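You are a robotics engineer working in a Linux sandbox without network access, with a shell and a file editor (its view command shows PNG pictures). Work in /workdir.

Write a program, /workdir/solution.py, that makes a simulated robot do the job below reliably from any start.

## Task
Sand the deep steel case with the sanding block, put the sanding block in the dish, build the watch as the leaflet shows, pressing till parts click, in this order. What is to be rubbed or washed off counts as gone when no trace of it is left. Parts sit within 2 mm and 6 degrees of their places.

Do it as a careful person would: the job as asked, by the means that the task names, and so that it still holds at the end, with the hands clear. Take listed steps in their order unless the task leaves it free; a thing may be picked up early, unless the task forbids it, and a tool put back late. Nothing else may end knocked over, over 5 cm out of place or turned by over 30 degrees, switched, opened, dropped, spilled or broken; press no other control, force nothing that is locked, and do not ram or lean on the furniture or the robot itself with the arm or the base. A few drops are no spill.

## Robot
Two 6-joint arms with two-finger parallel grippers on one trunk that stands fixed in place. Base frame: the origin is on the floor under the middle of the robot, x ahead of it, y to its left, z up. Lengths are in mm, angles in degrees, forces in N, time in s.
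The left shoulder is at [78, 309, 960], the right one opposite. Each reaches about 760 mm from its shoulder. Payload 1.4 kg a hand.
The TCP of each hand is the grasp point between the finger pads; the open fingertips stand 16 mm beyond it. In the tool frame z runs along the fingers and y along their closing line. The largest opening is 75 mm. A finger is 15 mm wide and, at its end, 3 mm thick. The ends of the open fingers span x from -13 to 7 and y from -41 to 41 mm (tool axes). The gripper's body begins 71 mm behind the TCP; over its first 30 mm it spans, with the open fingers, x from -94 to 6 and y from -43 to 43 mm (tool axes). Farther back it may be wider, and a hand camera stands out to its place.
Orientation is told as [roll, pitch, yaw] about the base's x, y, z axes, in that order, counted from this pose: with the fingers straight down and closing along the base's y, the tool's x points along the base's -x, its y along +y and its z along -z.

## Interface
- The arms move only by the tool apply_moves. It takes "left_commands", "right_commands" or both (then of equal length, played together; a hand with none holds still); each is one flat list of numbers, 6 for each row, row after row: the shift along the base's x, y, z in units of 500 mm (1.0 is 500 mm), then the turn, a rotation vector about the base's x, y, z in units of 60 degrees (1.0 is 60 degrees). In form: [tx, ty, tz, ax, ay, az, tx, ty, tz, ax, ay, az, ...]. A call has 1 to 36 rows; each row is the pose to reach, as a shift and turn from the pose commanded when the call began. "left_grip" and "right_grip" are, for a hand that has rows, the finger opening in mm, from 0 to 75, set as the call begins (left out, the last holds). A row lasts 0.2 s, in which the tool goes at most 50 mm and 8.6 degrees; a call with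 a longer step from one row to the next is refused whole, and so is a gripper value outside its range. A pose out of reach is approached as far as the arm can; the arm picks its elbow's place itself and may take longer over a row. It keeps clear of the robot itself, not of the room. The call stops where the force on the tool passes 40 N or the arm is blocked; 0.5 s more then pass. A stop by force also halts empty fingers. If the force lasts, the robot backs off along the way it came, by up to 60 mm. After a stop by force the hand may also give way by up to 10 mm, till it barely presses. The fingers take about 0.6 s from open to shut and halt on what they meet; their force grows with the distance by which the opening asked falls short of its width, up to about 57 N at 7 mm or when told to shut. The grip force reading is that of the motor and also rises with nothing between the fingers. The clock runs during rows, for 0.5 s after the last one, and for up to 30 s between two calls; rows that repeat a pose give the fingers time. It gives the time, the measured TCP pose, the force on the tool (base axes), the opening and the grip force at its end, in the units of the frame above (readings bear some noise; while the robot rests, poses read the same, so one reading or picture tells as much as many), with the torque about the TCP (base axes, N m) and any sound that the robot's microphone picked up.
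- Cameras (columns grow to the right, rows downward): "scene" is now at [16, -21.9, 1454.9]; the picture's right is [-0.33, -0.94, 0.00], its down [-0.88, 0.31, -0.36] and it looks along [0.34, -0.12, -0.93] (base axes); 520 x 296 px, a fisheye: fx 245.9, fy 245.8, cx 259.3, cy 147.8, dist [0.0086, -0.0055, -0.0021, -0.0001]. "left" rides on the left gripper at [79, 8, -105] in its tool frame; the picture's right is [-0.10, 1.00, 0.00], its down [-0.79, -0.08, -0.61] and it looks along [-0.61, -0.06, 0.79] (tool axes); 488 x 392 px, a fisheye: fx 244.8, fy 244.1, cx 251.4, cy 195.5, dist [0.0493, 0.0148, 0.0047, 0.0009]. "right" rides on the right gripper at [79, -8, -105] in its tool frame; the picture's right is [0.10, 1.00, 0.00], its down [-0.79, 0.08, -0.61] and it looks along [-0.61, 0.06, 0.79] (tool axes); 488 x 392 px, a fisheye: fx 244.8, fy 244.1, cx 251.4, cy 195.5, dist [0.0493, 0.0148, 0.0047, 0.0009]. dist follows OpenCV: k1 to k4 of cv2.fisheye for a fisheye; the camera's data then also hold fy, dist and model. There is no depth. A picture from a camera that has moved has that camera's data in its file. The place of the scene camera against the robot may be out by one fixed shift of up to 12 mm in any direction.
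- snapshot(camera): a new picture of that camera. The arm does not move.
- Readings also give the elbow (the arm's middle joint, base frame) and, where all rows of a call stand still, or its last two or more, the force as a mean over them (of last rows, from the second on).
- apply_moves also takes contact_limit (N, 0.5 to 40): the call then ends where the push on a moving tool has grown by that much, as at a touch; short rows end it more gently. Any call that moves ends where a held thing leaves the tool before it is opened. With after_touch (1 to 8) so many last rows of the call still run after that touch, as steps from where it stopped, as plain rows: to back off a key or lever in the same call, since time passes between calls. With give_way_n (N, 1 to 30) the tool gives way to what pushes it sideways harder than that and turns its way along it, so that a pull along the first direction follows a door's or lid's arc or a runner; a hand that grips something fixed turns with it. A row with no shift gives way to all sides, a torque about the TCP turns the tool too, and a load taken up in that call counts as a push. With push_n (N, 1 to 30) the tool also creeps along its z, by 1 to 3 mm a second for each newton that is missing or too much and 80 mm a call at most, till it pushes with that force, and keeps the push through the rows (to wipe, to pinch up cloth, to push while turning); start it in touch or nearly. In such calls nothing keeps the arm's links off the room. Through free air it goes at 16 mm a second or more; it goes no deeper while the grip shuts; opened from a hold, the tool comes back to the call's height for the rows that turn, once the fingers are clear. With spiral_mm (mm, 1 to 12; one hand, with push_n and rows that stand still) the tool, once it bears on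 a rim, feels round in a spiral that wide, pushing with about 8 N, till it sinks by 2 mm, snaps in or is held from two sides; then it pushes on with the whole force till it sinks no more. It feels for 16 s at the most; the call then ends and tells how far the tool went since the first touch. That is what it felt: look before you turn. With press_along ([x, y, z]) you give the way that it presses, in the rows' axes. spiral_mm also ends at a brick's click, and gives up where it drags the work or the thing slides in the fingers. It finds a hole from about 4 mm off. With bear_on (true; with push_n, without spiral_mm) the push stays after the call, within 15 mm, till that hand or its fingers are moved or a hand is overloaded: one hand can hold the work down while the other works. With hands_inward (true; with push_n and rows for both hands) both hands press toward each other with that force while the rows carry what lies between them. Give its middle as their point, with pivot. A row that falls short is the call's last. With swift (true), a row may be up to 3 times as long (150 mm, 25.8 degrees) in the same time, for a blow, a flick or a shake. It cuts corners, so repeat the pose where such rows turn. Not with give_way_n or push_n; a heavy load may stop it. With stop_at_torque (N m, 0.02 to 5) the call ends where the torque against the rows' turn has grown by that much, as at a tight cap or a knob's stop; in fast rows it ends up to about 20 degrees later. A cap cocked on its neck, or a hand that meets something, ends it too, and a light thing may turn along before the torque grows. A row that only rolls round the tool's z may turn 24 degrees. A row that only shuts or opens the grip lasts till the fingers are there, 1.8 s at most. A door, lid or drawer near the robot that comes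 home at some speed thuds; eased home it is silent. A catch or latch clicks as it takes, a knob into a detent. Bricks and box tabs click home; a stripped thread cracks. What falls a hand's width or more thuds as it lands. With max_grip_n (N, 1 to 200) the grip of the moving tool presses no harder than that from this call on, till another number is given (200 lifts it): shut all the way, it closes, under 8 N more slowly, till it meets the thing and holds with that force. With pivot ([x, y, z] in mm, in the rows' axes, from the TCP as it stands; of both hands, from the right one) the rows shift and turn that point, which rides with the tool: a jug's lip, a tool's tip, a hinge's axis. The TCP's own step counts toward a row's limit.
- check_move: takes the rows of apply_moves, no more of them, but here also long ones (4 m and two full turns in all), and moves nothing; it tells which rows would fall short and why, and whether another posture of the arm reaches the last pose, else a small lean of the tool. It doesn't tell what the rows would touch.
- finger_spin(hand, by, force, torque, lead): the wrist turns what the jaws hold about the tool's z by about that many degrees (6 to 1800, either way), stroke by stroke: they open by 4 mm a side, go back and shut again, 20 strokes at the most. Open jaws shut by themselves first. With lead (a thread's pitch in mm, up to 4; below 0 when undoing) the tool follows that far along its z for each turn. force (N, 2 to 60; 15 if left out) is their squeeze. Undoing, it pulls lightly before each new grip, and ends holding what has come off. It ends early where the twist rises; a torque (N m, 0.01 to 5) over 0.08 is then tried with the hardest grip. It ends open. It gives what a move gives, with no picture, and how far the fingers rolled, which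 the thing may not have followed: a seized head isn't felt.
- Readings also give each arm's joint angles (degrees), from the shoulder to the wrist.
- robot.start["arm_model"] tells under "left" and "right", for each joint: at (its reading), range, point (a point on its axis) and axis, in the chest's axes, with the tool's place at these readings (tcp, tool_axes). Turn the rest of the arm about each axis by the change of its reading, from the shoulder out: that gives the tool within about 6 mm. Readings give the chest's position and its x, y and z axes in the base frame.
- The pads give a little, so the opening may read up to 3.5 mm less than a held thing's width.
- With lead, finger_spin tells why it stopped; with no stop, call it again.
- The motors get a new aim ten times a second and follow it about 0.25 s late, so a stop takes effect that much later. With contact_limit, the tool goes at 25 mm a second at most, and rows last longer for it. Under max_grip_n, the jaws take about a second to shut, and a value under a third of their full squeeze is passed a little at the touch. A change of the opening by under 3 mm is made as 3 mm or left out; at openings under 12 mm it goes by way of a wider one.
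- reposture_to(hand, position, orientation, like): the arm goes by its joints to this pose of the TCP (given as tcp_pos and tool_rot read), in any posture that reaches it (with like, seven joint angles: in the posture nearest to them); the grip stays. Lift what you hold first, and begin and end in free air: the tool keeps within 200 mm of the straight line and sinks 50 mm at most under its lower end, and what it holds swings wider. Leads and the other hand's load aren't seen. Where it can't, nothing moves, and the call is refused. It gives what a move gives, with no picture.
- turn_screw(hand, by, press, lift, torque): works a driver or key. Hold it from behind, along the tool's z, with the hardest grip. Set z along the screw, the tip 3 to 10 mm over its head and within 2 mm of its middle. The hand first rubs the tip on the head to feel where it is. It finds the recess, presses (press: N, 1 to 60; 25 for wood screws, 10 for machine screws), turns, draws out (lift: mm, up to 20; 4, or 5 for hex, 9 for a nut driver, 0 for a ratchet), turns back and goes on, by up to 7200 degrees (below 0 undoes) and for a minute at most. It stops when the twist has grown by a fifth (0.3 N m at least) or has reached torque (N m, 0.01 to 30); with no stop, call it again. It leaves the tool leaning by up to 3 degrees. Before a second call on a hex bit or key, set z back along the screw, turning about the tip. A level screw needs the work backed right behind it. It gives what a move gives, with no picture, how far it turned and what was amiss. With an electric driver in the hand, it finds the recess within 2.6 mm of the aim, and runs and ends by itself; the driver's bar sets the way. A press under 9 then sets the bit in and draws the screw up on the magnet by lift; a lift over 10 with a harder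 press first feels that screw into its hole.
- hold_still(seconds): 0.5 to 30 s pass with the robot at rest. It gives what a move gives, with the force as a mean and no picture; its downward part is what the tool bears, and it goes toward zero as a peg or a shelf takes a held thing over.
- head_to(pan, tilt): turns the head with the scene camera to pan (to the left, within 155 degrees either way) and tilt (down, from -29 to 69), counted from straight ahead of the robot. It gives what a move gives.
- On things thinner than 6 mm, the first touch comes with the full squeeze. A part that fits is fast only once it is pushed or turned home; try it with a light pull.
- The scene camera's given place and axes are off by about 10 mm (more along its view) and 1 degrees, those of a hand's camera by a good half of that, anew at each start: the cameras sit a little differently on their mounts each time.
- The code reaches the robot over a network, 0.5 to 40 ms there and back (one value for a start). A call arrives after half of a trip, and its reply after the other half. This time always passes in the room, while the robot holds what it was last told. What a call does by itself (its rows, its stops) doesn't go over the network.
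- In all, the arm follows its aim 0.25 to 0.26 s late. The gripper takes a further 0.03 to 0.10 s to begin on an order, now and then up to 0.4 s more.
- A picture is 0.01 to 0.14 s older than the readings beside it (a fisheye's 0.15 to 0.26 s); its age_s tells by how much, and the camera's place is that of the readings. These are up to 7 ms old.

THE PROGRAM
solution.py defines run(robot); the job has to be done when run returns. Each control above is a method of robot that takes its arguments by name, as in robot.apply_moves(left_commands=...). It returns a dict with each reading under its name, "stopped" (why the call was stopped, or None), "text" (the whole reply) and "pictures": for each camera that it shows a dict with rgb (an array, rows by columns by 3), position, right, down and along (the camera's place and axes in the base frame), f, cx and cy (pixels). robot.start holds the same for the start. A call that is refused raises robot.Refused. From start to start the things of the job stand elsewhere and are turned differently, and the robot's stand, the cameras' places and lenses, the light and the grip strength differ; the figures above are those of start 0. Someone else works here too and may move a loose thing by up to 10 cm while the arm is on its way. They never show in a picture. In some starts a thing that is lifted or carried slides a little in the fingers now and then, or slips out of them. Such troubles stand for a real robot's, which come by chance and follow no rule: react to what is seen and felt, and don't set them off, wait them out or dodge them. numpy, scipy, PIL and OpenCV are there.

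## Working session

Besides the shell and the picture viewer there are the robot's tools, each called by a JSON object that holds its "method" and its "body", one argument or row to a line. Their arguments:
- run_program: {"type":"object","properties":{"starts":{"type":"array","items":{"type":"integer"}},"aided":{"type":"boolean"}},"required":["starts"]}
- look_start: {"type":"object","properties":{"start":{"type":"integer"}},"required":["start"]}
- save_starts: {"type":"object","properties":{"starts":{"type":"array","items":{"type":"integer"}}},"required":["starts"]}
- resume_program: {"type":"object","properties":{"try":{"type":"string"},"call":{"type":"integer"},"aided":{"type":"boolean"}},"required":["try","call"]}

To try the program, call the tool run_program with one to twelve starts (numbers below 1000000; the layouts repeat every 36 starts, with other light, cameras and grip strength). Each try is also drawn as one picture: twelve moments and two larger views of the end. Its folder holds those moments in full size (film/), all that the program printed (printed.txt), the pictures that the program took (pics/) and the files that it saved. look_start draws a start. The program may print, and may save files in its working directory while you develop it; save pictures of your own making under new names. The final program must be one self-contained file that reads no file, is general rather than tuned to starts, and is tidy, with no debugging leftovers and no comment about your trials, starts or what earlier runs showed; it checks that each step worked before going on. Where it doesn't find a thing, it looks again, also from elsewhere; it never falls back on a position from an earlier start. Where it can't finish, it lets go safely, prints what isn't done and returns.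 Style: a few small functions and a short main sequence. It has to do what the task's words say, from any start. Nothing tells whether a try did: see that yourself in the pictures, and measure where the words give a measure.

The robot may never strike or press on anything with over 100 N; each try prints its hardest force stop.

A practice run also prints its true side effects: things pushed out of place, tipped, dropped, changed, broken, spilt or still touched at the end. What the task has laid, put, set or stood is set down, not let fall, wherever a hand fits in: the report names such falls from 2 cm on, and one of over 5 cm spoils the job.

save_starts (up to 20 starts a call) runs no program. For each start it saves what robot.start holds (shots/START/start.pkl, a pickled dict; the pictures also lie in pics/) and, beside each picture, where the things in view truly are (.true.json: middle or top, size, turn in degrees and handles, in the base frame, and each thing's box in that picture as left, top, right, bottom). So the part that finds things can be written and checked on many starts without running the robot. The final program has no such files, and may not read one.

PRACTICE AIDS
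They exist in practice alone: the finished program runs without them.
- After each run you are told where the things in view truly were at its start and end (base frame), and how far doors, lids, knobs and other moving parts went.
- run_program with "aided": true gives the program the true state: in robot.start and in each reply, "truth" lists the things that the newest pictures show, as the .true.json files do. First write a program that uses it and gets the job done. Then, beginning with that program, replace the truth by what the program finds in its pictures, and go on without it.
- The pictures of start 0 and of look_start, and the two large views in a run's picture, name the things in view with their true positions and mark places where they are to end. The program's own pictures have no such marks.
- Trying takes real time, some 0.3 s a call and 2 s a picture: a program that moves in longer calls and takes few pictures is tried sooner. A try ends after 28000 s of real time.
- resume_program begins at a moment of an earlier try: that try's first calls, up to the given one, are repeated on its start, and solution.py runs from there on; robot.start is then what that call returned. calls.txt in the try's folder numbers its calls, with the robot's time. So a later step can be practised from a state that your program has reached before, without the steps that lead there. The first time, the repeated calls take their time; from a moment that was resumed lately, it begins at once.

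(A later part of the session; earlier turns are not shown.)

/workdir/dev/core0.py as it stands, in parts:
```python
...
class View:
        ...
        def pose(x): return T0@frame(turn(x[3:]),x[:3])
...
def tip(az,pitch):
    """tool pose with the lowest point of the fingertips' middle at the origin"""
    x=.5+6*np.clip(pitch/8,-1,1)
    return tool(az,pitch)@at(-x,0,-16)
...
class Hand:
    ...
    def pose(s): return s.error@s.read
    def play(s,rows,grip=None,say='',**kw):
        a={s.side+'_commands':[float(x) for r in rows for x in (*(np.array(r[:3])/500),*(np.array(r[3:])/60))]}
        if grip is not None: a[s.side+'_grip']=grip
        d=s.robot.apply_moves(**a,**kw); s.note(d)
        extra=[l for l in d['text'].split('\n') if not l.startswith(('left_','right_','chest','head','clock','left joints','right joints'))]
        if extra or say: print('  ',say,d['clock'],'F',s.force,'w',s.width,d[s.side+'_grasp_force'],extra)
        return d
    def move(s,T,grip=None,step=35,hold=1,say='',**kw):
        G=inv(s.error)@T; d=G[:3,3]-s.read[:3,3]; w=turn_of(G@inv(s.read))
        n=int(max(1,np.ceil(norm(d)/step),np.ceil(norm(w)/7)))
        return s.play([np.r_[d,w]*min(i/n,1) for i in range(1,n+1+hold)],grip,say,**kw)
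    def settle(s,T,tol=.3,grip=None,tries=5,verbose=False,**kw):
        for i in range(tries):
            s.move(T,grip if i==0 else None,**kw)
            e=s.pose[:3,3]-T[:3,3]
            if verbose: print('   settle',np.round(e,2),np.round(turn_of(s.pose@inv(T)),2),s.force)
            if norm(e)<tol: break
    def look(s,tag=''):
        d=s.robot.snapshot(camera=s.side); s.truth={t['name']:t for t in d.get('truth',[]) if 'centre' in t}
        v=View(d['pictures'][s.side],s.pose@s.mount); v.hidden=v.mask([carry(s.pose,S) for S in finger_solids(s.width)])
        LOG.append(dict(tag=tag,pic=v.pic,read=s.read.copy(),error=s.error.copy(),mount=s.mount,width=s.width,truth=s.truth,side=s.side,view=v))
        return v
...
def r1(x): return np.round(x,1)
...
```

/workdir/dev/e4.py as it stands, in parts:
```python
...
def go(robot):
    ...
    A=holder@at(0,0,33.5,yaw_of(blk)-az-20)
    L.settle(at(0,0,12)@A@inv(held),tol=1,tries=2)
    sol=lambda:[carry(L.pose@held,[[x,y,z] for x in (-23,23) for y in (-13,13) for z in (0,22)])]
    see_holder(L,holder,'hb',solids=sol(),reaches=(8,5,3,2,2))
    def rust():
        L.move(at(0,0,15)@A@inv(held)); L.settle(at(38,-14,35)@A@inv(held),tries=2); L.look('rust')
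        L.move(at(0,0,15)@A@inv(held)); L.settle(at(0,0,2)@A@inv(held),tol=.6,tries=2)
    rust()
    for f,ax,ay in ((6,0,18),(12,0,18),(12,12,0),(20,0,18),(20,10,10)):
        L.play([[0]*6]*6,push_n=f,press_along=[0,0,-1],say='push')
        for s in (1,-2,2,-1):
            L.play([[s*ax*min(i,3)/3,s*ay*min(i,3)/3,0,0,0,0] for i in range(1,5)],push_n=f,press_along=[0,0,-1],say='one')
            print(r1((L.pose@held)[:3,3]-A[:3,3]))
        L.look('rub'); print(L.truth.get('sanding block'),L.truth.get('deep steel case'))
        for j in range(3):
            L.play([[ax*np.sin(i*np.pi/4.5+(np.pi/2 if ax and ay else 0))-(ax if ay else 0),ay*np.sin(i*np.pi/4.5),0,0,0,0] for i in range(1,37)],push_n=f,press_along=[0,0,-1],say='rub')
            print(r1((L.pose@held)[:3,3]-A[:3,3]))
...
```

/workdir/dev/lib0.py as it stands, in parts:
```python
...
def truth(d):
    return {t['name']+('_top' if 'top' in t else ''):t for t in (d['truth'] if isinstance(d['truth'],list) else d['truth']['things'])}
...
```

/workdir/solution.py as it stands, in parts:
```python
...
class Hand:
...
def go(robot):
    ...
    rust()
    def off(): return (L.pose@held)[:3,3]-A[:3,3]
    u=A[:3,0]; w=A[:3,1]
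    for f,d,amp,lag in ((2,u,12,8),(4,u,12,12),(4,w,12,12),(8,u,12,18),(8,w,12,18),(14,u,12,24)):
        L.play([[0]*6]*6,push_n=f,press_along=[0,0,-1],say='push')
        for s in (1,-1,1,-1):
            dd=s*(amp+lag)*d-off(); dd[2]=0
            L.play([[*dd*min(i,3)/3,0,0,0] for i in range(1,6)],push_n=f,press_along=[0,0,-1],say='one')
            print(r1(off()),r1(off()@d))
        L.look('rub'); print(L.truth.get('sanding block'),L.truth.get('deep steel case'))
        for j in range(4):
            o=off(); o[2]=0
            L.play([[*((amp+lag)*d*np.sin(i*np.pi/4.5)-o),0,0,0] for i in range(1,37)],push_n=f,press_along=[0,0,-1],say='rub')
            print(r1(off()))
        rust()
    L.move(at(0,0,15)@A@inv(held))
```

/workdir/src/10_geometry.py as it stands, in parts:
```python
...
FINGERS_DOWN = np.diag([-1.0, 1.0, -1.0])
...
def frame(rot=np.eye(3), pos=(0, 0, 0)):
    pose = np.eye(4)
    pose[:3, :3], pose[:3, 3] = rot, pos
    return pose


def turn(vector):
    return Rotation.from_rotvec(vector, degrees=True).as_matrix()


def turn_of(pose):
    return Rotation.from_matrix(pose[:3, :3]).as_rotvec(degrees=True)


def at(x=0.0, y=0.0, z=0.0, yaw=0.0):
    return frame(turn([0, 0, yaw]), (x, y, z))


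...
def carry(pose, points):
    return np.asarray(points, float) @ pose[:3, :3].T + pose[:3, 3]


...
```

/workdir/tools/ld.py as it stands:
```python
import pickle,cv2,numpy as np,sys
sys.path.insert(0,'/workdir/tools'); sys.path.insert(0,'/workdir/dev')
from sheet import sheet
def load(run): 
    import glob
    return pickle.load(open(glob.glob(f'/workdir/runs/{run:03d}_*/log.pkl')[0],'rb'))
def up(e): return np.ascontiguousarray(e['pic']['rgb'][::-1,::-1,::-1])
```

View /workdir/v/a.png

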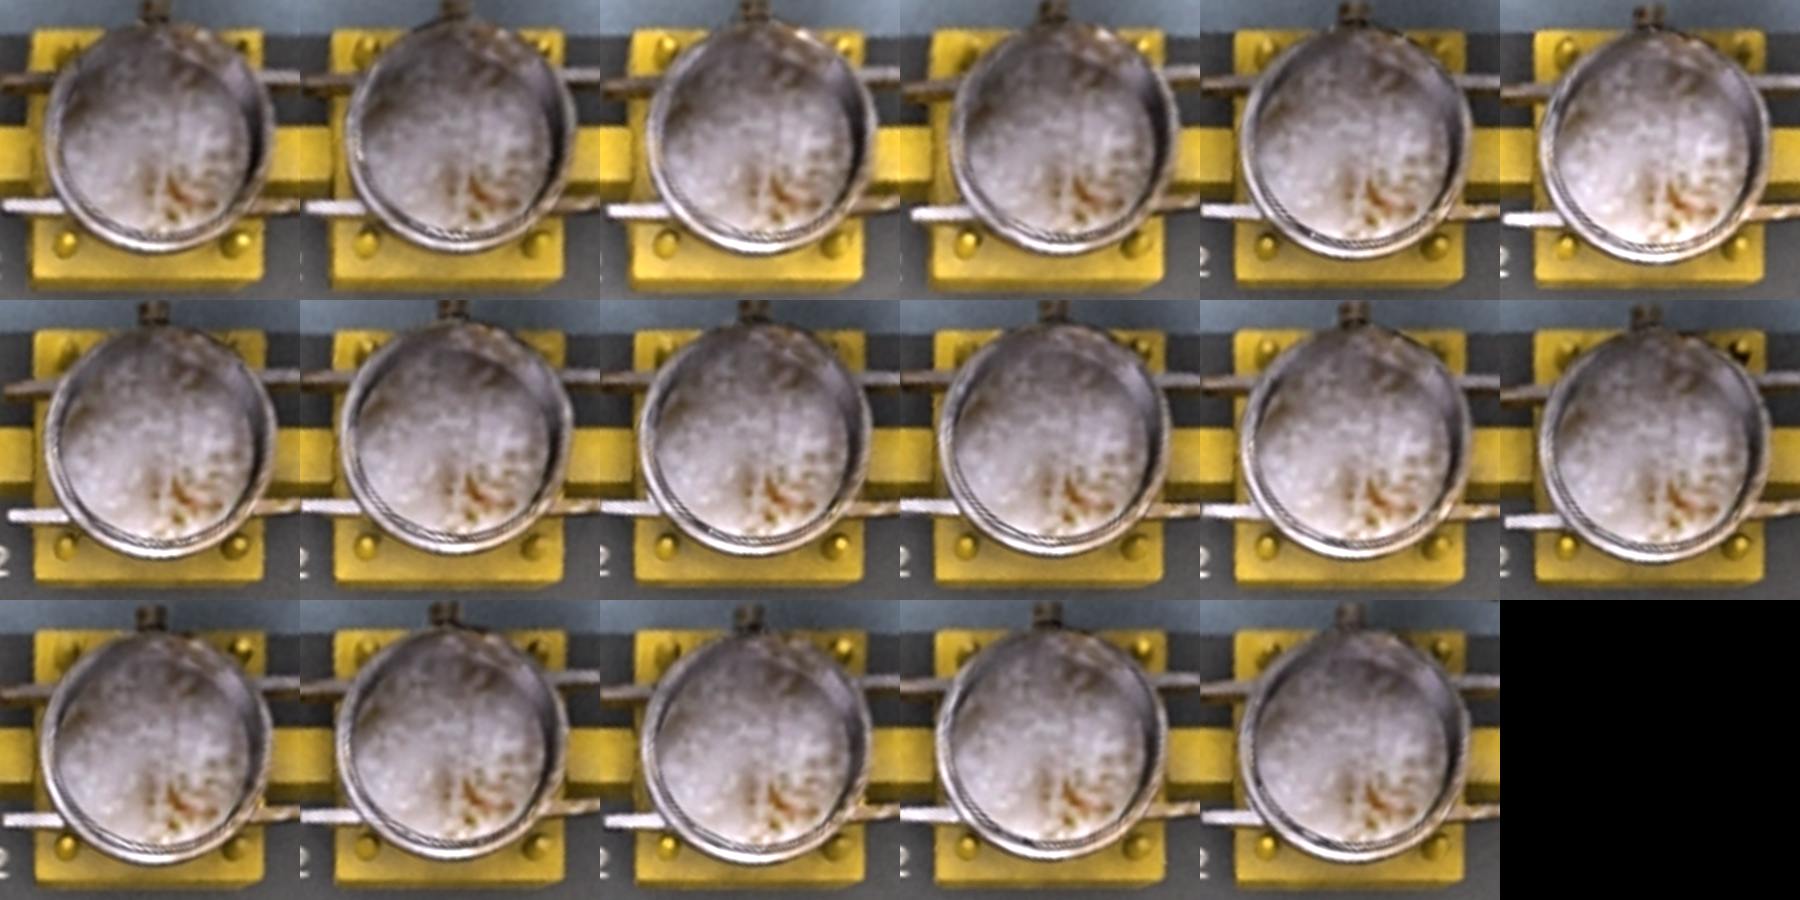

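```bash
cd /workdir; python3 - <<'E'
s=open('dev/e4.py').read()
i=s.index("    for f,ax,ay in")
s=s[:i]+'''    def off(): return (L.pose@held)[:3,3]-A[:3,3]
    u=A[:3,0]; w=A[:3,1]
    P=dict(press_along=[0,0,-1])
    print('raster')
    for c in (0,10,20,-10,-20):
        L.settle(at(*(c*w+[0,0,3]))@A@inv(held),tol=.8,tries=2)
        L.play([[0]*6]*4,push_n=5,**P)
        for j in range(4):
            L.play([[*(32*u*np.sin(i*np.pi/4.5)),0,0,0] for i in range(1,37)],push_n=5,say='rub',**P); print(r1(off()))
        L.move(at(0,0,15)@L.pose)
    rust()
    print('swift')
    L.play([[0]*6]*4,push_n=5,**P); L.play([[0,0,-5,0,0,0]]*3,say='down')
    for j in range(6):
        L.play([[*(30*u*(1,1,-1,-1)[i%4]*(i<35)),0,0,0] for i in range(36)],swift=True,say='swift'); print(r1(off()))
    rust()
    print('circles')
    L.play([[0]*6]*4,push_n=7,**P)
    for j in range(8):
        L.play([[*(min(i/3,1,(36-i)/3)*28*(u*np.sin(i*np.pi/6)+w*np.cos(i*np.pi/6))),0,0,0] for i in range(1,37)],push_n=7,say='circle',**P); print(r1(off()))
    rust()
    print('flank')
    F=holder@at(-22-22-3,0,27,180)
    L.move(at(0,0,20)@F@inv(held)); L.settle(F@inv(held),tol=.8,tries=3); L.look('flank')
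    L.play([[0]*6]*6,push_n=4,press_along=[1,0,0],say='push'); L.look('flank')
    for j in range(4):
        L.play([[0,14*np.sin(i*np.pi/4.5),0,0,0,0] for i in range(1,37)],push_n=4,press_along=[1,0,0],say='rub'); print(r1(off()))
    L.look('flank'); print(L.truth.get('sanding block'),L.truth.get('deep steel case'))
    L.move(at(-15,0,0)@L.pose); L.move(at(0,0,30)@L.pose)
    rust()
    L.move(at(0,0,15)@A@inv(held))
'''
open('dev/e6.py','w').write(s)
E
cat src/10_geometry.py dev/core0.py dev/e6.py > solution.py
```

```text
(no output)
```

{"method": "run_program", "body": {
  "starts": [24],
  "aided": true
}}

```text
start 24: the program ran to its end; ended at 359 s after 123 calls; force stops 0; side effects: ww block is still touched; picture: runs/008_start24/film.png
truly, at the start (base frame, mm): sanding block middle [349.0, 115.0, 751.0], turned -127.0 degrees; deep steel case middle [472.0, 100.0, 768.0], turned -90.0 degrees; dish top [480.0, -125.0, 744.0], turned -90.0 degrees; movement ring middle [416.0, 302.0, 759.0], turned -120.0 degrees; dial movement middle [381.0, 241.0, 760.0], turned 170.0 degrees; domed watch glass middle [367.0, 330.0, 759.0], turned -120.0 degrees; fluted bezel middle [332.0, 269.0, 760.0], turned -120.0 degrees; buckle strap middle [321.0, -181.0, 742.0], turned 14.0 degrees; tail strap middle [347.0, -25.0, 759.0], turned -92.0 degrees; strap rest middle [325.0, -25.0, 748.0], turned -92.0 degrees; watch parts board middle [374.0, 285.0, 749.0], turned -120.0 degrees; dish middle [480.0, -125.0, 747.0], turned -90.0 degrees; watch leaflet middle [655.0, 77.0, 873.0], turned -94.0 degrees; red tin middle [390.0, -345.0, 752.0], turned -80.0 degrees
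truly, at the end (base frame, mm): sanding block middle [467.0, 103.0, 803.0], turned 160.0 degrees; deep steel case middle [463.0, 90.0, 772.0], turned -91.0 degrees; dish top [480.0, -125.0, 744.0], turned -90.0 degrees; movement ring middle [416.0, 302.0, 759.0], turned -120.0 degrees; dial movement middle [381.0, 241.0, 760.0], turned 170.0 degrees; domed watch glass middle [367.0, 330.0, 759.0], turned -120.0 degrees; fluted bezel middle [332.0, 269.0, 760.0], turned -120.0 degrees; buckle strap middle [321.0, -181.0, 742.0], turned 14.0 degrees; tail strap middle [347.0, -25.0, 759.0], turned -92.0 degrees; watch leaflet middle [673.0, 82.0, 873.0], turned -94.0 degrees; strap rest middle [325.0, -25.0, 748.0], turned -92.0 degrees; watch parts board middle [374.0, 285.0, 749.0], turned -120.0 degrees; dish middle [480.0, -125.0, 747.0], turned -90.0 degrees; red tin middle [390.0, -345.0, 752.0], turned -80.0 degrees; parcel box left front ear middle [369.0, -442.0, 741.0], turned to -0.0 degrees (shut 90.0, open 0.0); parcel box left side middle [461.0, -442.0, 741.0], turned to 0.0 degrees (shut 90.0, open 0.0)
truly, parts that move: parcel box left front ear turns from 90 (shut) to 0 (open) degrees: -0 at the start, -0 to -0 on the way, -0 at the end; parcel box left side turns from 90 (shut) to 0 (open) degrees: 0 at the start, 0 to 0 on the way, 0 at the end; parcel box inner wall turns from 90 (shut) to 0 (open) degrees: 0 at the start, 0 to 0 on the way, 0 at the end; parcel box wall top turns from 90 (shut) to 0 (open) degrees: -0 at the start, -0 to -0 on the way, -0 at the end
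rub 149.9 F [ 5.5 -2.3  7.2] w 24.1 53.1 []
[11.9  9.6  2.1]
   rub 157.7 F [ 4.2 -2.3  8.7] w 24.1 53.1 []
[10.2 10.8  2.1]
   rub 165.4 F [ 6.4 -2.6  6.6] w 24.1 52.8 []
[13.6  8.6  2.2]
   rub 177.2 F [ 7.1 -2.2  5.4] w 24.5 52.7 []
[13.4 18.7  2.1]
   rub 185.0 F [ 5.5 -2.2  8. ] w 24.5 53.2 []
[11.9 20.7  2.2]
   rub 192.7 F [ 6.2 -2.3  8.1] w 24.5 52.7 []
[11.8 19.9  2.1]
   rub 200.4 F [ 3.9 -2.2  6.4] w 24.5 52.8 []
[11.4 20.7  2.1]
swift
   down 209.6 F [-0.2 -0.4  3.7] w 24.5 53.2 []
   swift 217.4 F [ 4.1 -2.8  4.8] w 24.5 52.9 []
[-5.8  0.4 -1.3]
   swift 225.1 F [ 6.8 -2.7  2.7] w 24.5 52.5 []
[-3.9 -0.5 -5.4]
   swift 232.8 F [ 6.1 -2.3  2. ] w 24.5 52.8 []
[-2.7  0.7 -6.2]
   swift 240.5 F [ 5.8 -2.9  1.8] w 24.5 53.4 []
[-3.5 -0.1 -7.3]
   swift 248.2 F [ 6.  -3.4  1.7] w 24.5 52.8 []
[-3.2 -0.6 -9.3]
   swift 255.9 F [ 4.9 -4.3  0.8] w 24.5 52.9 []
[-2.6  0.7 -9.4]
circles
   circle 270.9 F [2.4 0.1 9.7] w 24.5 52.9 []
[ 8.3  3.5 -3.5]
   circle 278.6 F [ 1.6  0.8 10. ] w 24.5 53.3 []
[ 8.9  3.9 -3.5]
   circle 286.3 F [ 1.7 -0.8  9.6] w 24.5 53.2 []
[ 8.8  3.6 -3.6]
   circle 294.0 F [ 1.9 -0.5  9.9] w 24.5 53.1 []
[ 6.2  1.3 -3.3]
   circle 301.7 F [ 1.   0.5 10.2] w 24.5 53.1 []
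[ 6.  -0.1 -3.4]
   circle 309.4 F [-1.8  2.6  9.1] w 24.5 52.8 []
[13.3 -4.4 -6.4]
   circle 317.2 F [-3.   1.2  9.6] w 24.5 52.8 []
[13.3 -4.8 -6.6]
   circle 324.9 F [ 3.8 -1.2  9.7] w 24.5 52.5 []
[13.7 -4.8 -6.2]
flank
   push 336.6 F [-3.   0.4  1.3] w 24.5 52.8 []
   rub 344.3 F [ 3.2 -1.5 -0.6] w 24.1 52.6 []
[ 42.4   3.4 -12.6]
   rub 347.2 F [-1.2  0.7  1.5] w 24.1 52.9 ["left hand out of reach, approached as far as the arm can: row 12 (row 12: the arm can't take that pose from this posture; short by 0.0 mm and 0.0 degrees)"]
[79.2 10.   0.3]
   rub 348.3 F [-1.6 -0.7  1.4] w 24.1 52.8 ["left hand out of reach, approached as far as the arm can: row 3 (row 3: the arm can't take that pose from this posture; short by 0.0 mm and 0.0 degrees)"]
[83.4 21.6  0.8]
   rub 349.5 F [-2.6  0.3  1.8] w 24.1 52.7 ["left hand out of reach, approached as far as the arm can: row 3 (row 3: the arm can't take that pose from this posture; short by 1.0 mm and 0.0 degrees)"]
[87.6 35.   0.5]
{'name': 'sanding block', 'centre': [555.0, 131.0, 792.0], 'size': [44.0, 25.0, 22.0], 'yaw': 178.0, 'tilt': 22, 'foot_top_z': [774.0, 811.0]} {'name': 'deep steel case', 'centre': [463.0, 90.0, 772.0], 'size': [59.0, 49.0, 12.0], 'yaw': -91.0, 'tilt': 13, 'foot_top_z': [759.0, 784.0]}
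```

```bash
cd /workdir; python3 tools/show.py 8 4 3 n170,200,340,375 rust flank
```

```text
(no output)
```

View /workdir/v/a.png

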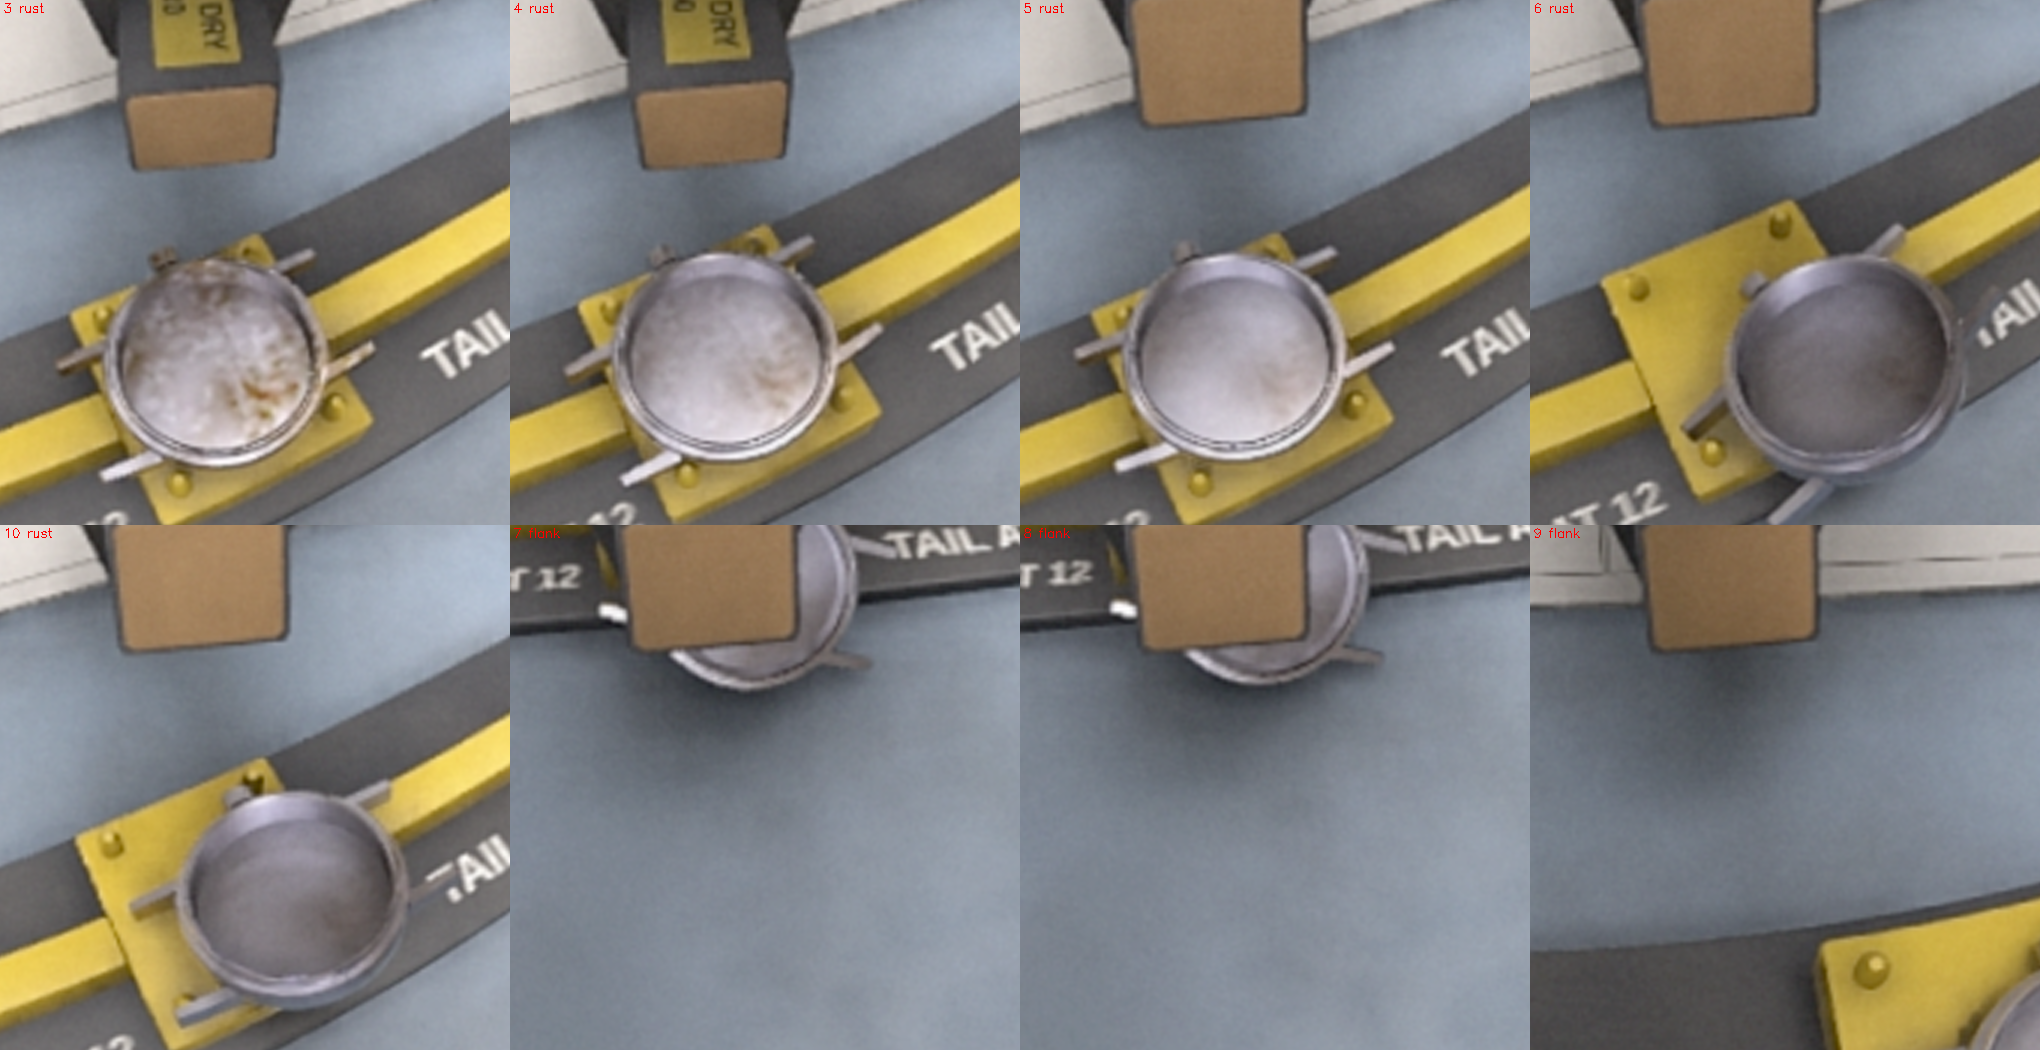

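```bash
cd /workdir
python3 - <<'E'
import pickle,numpy as np
s=pickle.load(open('/workdir/shots/24/start.pkl','rb'))
print([k for k in s]); 
import pprint; pprint.pprint(s['arm_model']); print(s['text'])
s=pickle.load(open('/workdir/shots/3/start.pkl','rb')); pprint.pprint(s['arm_model']['left']); print(s['text'])
E
```

```text
['stopped', 'text', 'clock', 'left_tcp_pos', 'left_tool_rot', 'left_wrist_force', 'left_moment', 'left_grip_width', 'left_grasp_force', 'left_joint angles', 'left_elbow', 'right_tcp_pos', 'right_tool_rot', 'right_wrist_force', 'right_moment', 'right_grip_width', 'right_grasp_force', 'right_joint angles', 'right_elbow', 'chest position', 'chest axes', 'head pan, tilt', 'pictures', 'arm_model']
{'left': {'at': [16.59, 14.02, 0.0, 89.94, 76.09, 89.84, 16.6],
          'axis': [[0.0, 0.0, -1.0],
                   [0.2856, 0.9583, 0.0],
                   [0.0, 0.0, 0.0],
                   [0.2856, 0.9583, 0.0],
                   [0.2856, 0.9583, 0.0],
                   [0.9584, -0.2856, -0.0007],
                   [0.0014, 0.0024, 1.0]],
          'point': [[60.0, 300.0, -40.9],
                    [79.2, 294.3, 0.0],
                    [79.2, 294.3, 0.0],
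                    [140.4, 276.0, 256.1],
                    [382.2, 204.0, 255.3],
                    [420.0, 192.7, 181.3],
                    [382.1, 203.9, 146.0]],
          'range': [[-148.0, 173.0],
                    [-88.0, 118.0],
                    [0.0, 0.0],
                    [2.0, 175.0],
                    [-88.0, 88.0],
                    [2.0, 178.0],
                    [-118.0, 118.0]],
          'slides': [False, False, False, False, False, False, False],
          'tcp': [337.9, 203.6, 15.1],
          'tool_axes': [[-1.0, 0.0, 0.0014],
                        [0.0, 1.0, -0.0024],
                        [-0.0014, -0.0024, -1.0]]},
 'right': {'at': [47.12, 23.11, 0.0, 77.74, 78.95, 89.81, 47.02],
           'axis': [[0.0, 0.0, 1.0],
                    [-0.7327, 0.6805, 0.0],
                    [0.0, 0.0, 0.0],
                    [-0.7327, 0.6805, 0.0],
                    [-0.7327, 0.6805, 0.0],
                    [-0.6805, -0.7327, -0.0035],
                    [-0.0001, 0.0048, -1.0]],
           'point': [[60.0, -300.0, -40.9],
                     [73.6, -285.3, 0.0],
                     [73.6, -285.3, 0.0],
                     [144.1, -209.4, 242.8],
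                     [315.5, -24.8, 255.6],
                     [342.6, 4.3, 181.8],
                     [315.7, -24.5, 146.3]],
           'range': [[-148.0, 173.0],
                     [-88.0, 118.0],
                     [0.0, 0.0],
                     [2.0, 175.0],
                     [-88.0, 88.0],
                     [2.0, 178.0],
                     [-118.0, 118.0]],
           'slides': [False, False, False, False, False, False, False],
           'tcp': [271.7, -23.9, 15.3],
           'tool_axes': [[-1.0, -0.0016, 0.0001],
                         [-0.0016, 1.0, 0.0048],
                         [-0.0001, 0.0048, -1.0]]}}
clock: 0.0
left_tcp_pos: [337.8, 203.6, 975.0]
left_tool_rot: [-0.1, 0.1, 0.0]
left_wrist_force: [1.4, 0.3, -0.1]
left_moment: [-0.03, -0.04, 0.02]
left_grip_width: 74.9
left_grasp_force: 0.1
left_joint angles: [16.6, 14.0, 0.0, 89.9, 76.1, 89.8, 16.6]
left_elbow: [140.2, 275.9, 1215.9]
right_tcp_pos: [271.7, -23.9, 975.2]
right_tool_rot: [0.3, 0.0, 0.1]
right_wrist_force: [-0.7, 0.2, 0.0]
right_moment: [0.03, -0.01, 0.0]
right_grip_width: 74.9
right_grasp_force: 0.1
right_joint angles: [47.1, 23.1, 0.0, 77.7, 79.0, 89.8, 47.0]
right_elbow: [143.9, -209.1, 1203.1]
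chest position: [0.1, -0.0, 960.2]
chest axes: [[1.0, 0.0004, 0.0], [-0.0004, 1.0, 0.0], [0.0, 0.0, 1.0]]
head pan, tilt: [7.2, 68.8]
{'at': [-37.19, 4.65, 0.0, 90.96, 83.88, 90.66, -37.21],
 'axis': [[0.0, 0.0, -1.0],
          [-0.6045, 0.7966, 0.0],
          [0.0, 0.0, 0.0],
          [-0.6045, 0.7966, 0.0],
          [-0.6045, 0.7966, 0.0],
          [0.7966, 0.6044, 0.009],
          [-0.0002, -0.0146, 0.9999]],
 'point': [[60.0, 300.0, -40.9],
           [75.9, 312.1, 0.0],
           [75.9, 312.1, 0.0],
           [93.0, 325.0, 263.1],
           [291.9, 475.9, 298.9],
           [323.9, 500.2, 225.3],
           [292.4, 476.9, 189.6]],
 'range': [[-148.0, 173.0],
           [-88.0, 118.0],
           [0.0, 0.0],
           [2.0, 175.0],
           [-88.0, 88.0],
           [2.0, 178.0],
           [-118.0, 118.0]],
 'slides': [False, False, False, False, False, False, False],
 'tcp': [248.4, 478.8, 58.6],
 'tool_axes': [[-1.0, 0.0003, -0.0001],
               [0.0003, 0.9999, 0.0146],
               [0.0002, 0.0146, -0.9999]]}
clock: 0.0
left_tcp_pos: [248.2, 478.9, 1018.6]
left_tool_rot: [0.8, 0.0, 0.0]
left_wrist_force: [0.7, 0.0, -1.5]
left_moment: [-0.02, 0.0, 0.0]
left_grip_width: 74.9
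left_grasp_force: 0.0
left_joint angles: [-37.2, 4.6, 0.0, 91.0, 83.9, 90.7, -37.2]
left_elbow: [93.0, 325.2, 1222.8]
right_tcp_pos: [259.0, -84.2, 998.6]
right_tool_rot: [0.4, 0.1, 0.0]
right_wrist_force: [0.1, 0.4, 0.3]
right_moment: [0.02, 0.02, 0.03]
right_grip_width: 74.9
right_grasp_force: 0.1
right_joint angles: [41.5, 11.5, 0.0, 87.6, 80.7, 89.7, 41.5]
right_elbow: [115.1, -251.9, 1219.1]
chest position: [0.0, 0.1, 960.2]
chest axes: [[1.0, 0.0004, 0.0], [-0.0004, 1.0, 0.0], [0.0, 0.0, 1.0]]
head pan, tilt: [-25.8, 63.2]
```

```bash
cd /workdir; cat > dev/arm0.py <<'E'
class Chain:
    def __init__(s,start,side):
        m=start['arm_model'][side]; k=[0,1,3,4,5,6]
        s.at=np.array(m['at'])[k]; s.axis=np.array(m['axis'])[k]; s.axis/=norm(s.axis,axis=1)[:,None]
        s.point=np.array(m['point'])[k]+[0,0,960]; s.range=np.array(m['range'])[k]
        U,_,V=np.linalg.svd(np.array(m['tool_axes']).T); s.tool=frame(U@V,np.array(m['tcp'])+[0,0,960])
    def fk(s,q):
        T=np.eye(4); A=[];P=[]
        for R,a,p in zip(turn(s.axis*(q-s.at)[:,None]),s.axis,s.point):
            A.append(T[:3,:3]@a); P.append(carry(T,p)); T=T@frame(R,p-R@p)
        T=T@s.tool; A=np.array(A)
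        return T,np.vstack([np.cross(A,T[:3,3]-P).T*np.pi/180,A.T])
    def ik(s,T,q):
        q=np.array(q,float)
        for i in range(30):
            F,J=s.fk(q); e=np.r_[T[:3,3]-F[:3,3],turn_of(T@inv(F))]
            d=np.linalg.solve(J,e); q+=d*min(1,15/max(abs(d).max(),1e-9))
            if abs(d).max()<1e-4: break
        return q
def pose_of(d,side): return frame(Rotation.from_euler('xyz',d[side+'_tool_rot'],degrees=True).as_matrix()@FINGERS_DOWN,d[side+'_tcp_pos'])
def row(a,b): return [*((b[:3,3]-a[:3,3])/500),*(turn_of(b@inv(a))/60)]
E
cat > dev/e7.py <<'E'
def run(robot):
    import pickle
    S=('left','right'); C={s:Chain(robot.start,s) for s in S}; aim={s:pose_of(robot.start,s) for s in S}; D=[]
    def go(path,tag,**kw):
        d=robot.apply_moves(**{s+'_commands':[float(x) for T in path[s] for x in row(aim[s],T)] for s in S},**kw)
        for s in S: aim[s]=path[s][-1]
        D.append(dict(tag=tag,aim=dict(aim),d={k:v for k,v in d.items() if k not in('pictures','truth')}))
        if d['stopped'] or 'reach' in d['text']: print(tag,d['text'])
        return d
    def lin(a,b,n): return [frame(turn(turn_of(b@inv(a))*i/n)@a[:3,:3],a[:3,3]+(b[:3,3]-a[:3,3])*i/n) for i in range(1,n+1)]
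    G={'left':at(400,250,830)@tip(-10,10),'right':at(520,-60,830)@tip(25,25)}
    go({s:lin(aim[s],G[s],14) for s in S},'go')
    q0={s:C[s].ik(G[s],C[s].at) for s in S}
    def to(offs,tag): go({s:[C[s].fk(q0[s]+o)[0] for o in offs] for s in S},tag)
    sc=np.array([.4,.4,.4,1,1,1.5])
    for a in np.r_[np.arange(0,2,.2),np.arange(2,-2,-.2),np.arange(-2,.1,.2)]: to([a*sc]*2,'ramp')
    rng=np.random.default_rng(0)
    for i in range(20): to([rng.uniform(-1.5,1.5,6)*sc]*2,'jump')
    o=np.zeros(6)
    for i in range(16):
        n=rng.uniform(-2,2,6)*sc; to([o+(n-o)*min(1,k/8) for k in range(1,11)],'slow'); o=n
    for i in range(12):
        n=rng.uniform(-1.5,1.5,6)*sc; to([n+sc*1.5*(1-k/17)*(1,1,-1,-1)[k%4] for k in range(18)],'dither')
    for i in range(12):
        n=rng.uniform(-1.5,1.5,6)*sc; to([n+sc*1.2*(1-k/35)*(1,1,1,-1,-1,-1)[k%6] for k in range(36)],'dither2')
    for i in range(4): to([n]*5,'rest')
    pickle.dump((D,robot.start['arm_model']),open('id.pkl','wb'))
E
cat src/10_geometry.py dev/core0.py dev/arm0.py dev/e7.py > solution.py
```

```text
(no output)
```

{"method": "run_program", "body": {
  "starts": [24,3],
  "aided": true
}}

```text
start 24: the program ran to its end; ended at 248 s after 106 calls; force stops 0; side effects: none; picture: runs/009_start24/film.png
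truly, at the start (base frame, mm): sanding block middle [349.0, 115.0, 751.0], turned -127.0 degrees; deep steel case middle [472.0, 100.0, 768.0], turned -90.0 degrees; dish top [480.0, -125.0, 744.0], turned -90.0 degrees; movement ring middle [416.0, 302.0, 759.0], turned -120.0 degrees; dial movement middle [381.0, 241.0, 760.0], turned 170.0 degrees; domed watch glass middle [367.0, 330.0, 759.0], turned -120.0 degrees; fluted bezel middle [332.0, 269.0, 760.0], turned -120.0 degrees; buckle strap middle [321.0, -181.0, 742.0], turned 14.0 degrees; tail strap middle [347.0, -25.0, 759.0], turned -92.0 degrees; strap rest middle [325.0, -25.0, 748.0], turned -92.0 degrees; watch parts board middle [374.0, 285.0, 749.0], turned -120.0 degrees; dish middle [480.0, -125.0, 747.0], turned -90.0 degrees; watch leaflet middle [655.0, 77.0, 873.0], turned -94.0 degrees; red tin middle [390.0, -345.0, 752.0], turned -80.0 degrees
truly, at the end (base frame, mm): sanding block middle [349.0, 115.0, 751.0], turned -127.0 degrees; deep steel case middle [472.0, 100.0, 768.0], turned -90.0 degrees; dish top [480.0, -125.0, 744.0], turned -90.0 degrees; movement ring middle [416.0, 302.0, 759.0], turned -120.0 degrees; dial movement middle [381.0, 241.0, 760.0], turned 170.0 degrees; domed watch glass middle [367.0, 330.0, 759.0], turned -120.0 degrees; fluted bezel middle [332.0, 269.0, 760.0], turned -120.0 degrees; buckle strap middle [321.0, -181.0, 742.0], turned 14.0 degrees; tail strap middle [347.0, -25.0, 759.0], turned -92.0 degrees; watch parts board middle [374.0, 285.0, 749.0], turned -120.0 degrees; dish middle [480.0, -125.0, 747.0], turned -90.0 degrees; watch leaflet middle [655.0, 77.0, 873.0], turned -94.0 degrees; strap rest middle [325.0, -25.0, 748.0],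 turned -92.0 degrees; strap carton middle [510.0, -350.0, 749.0], turned -6.0 degrees; red tin middle [390.0, -345.0, 752.0], turned -80.0 degrees; parcel box left back ear middle [552.0, -442.0, 741.0], turned to 0.0 degrees (shut 90.0, open 0.0)
truly, parts that move: parcel box left back ear turns from 90 (shut) to 0 (open) degrees: 0 at the start, 0 to 0 on the way, 0 at the end

start 3: the program ran to its end; ended at 249 s after 106 calls; force stops 0; side effects: none; picture: runs/009_start3/film.png
truly, at the start (base frame, mm): sanding block middle [475.0, 43.0, 751.0], turned 116.0 degrees; deep steel case middle [572.0, 50.0, 768.0], turned -90.0 degrees; dish top [567.0, -165.0, 744.0], turned 16.0 degrees; movement ring middle [564.0, 275.0, 759.0], turned -88.0 degrees; dial movement middle [567.0, 205.0, 760.0], turned -158.0 degrees; fluted bezel middle [511.0, 203.0, 760.0], turned -88.0 degrees; buckle strap middle [451.0, -238.0, 747.0], turned -69.0 degrees; tail strap middle [457.0, -152.0, 759.0], turned -77.0 degrees; strap rest middle [436.0, -158.0, 748.0], turned -77.0 degrees; dish middle [567.0, -165.0, 747.0], turned 16.0 degrees
truly, at the end (base frame, mm): sanding block middle [475.0, 43.0, 751.0], turned 116.0 degrees; deep steel case middle [572.0, 50.0, 768.0], turned -90.0 degrees; dish top [567.0, -165.0, 744.0], turned 16.0 degrees; movement ring middle [564.0, 275.0, 759.0], turned -88.0 degrees; dial movement middle [567.0, 205.0, 760.0], turned -158.0 degrees; domed watch glass middle [508.0, 273.0, 759.0], turned -88.0 degrees; fluted bezel middle [511.0, 203.0, 760.0], turned -88.0 degrees; buckle strap middle [451.0, -238.0, 747.0], turned -69.0 degrees; tail strap middle [457.0, -152.0, 759.0], turned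 -77.0 degrees; dish middle [567.0, -165.0, 747.0], turned 16.0 degrees; strap rest middle [436.0, -158.0, 748.0], turned -77.0 degrees; watch parts board middle [538.0, 239.0, 749.0], turned -88.0 degrees; watch leaflet middle [824.0, -42.0, 873.0], turned -100.0 degrees; red tin middle [490.0, -395.0, 752.0], turned -80.0 degrees; strap carton middle [610.0, -400.0, 749.0], turned -6.0 degrees; parcel box left side middle [561.0, -492.0, 741.0], turned to 0.0 degrees (shut 90.0, open 0.0)
truly, parts that move: parcel box left side turns from 90 (shut) to 0 (open) degrees: 0 at the start, 0 to 0 on the way, 0 at the end; parcel box left front ear turns from 90 (shut) to 0 (open) degrees: -0 at the start, -0 to -0 on the way, -0 at the end
```

```bash
ls /workdir/runs; python3 -c "import matplotlib; print(matplotlib.__version__)"
```

```text
003_start1
004_start24
005_start24
006_start24
007_start24
008_start24
009_start24
009_start3Traceback (most recent call last):
  File "<string>", line 1, in <module>
    import matplotlib; print(matplotlib.__version__)
    ^^^^^^^^^^^^^^^^^
ModuleNotFoundError: No module named 'matplotlib'
```

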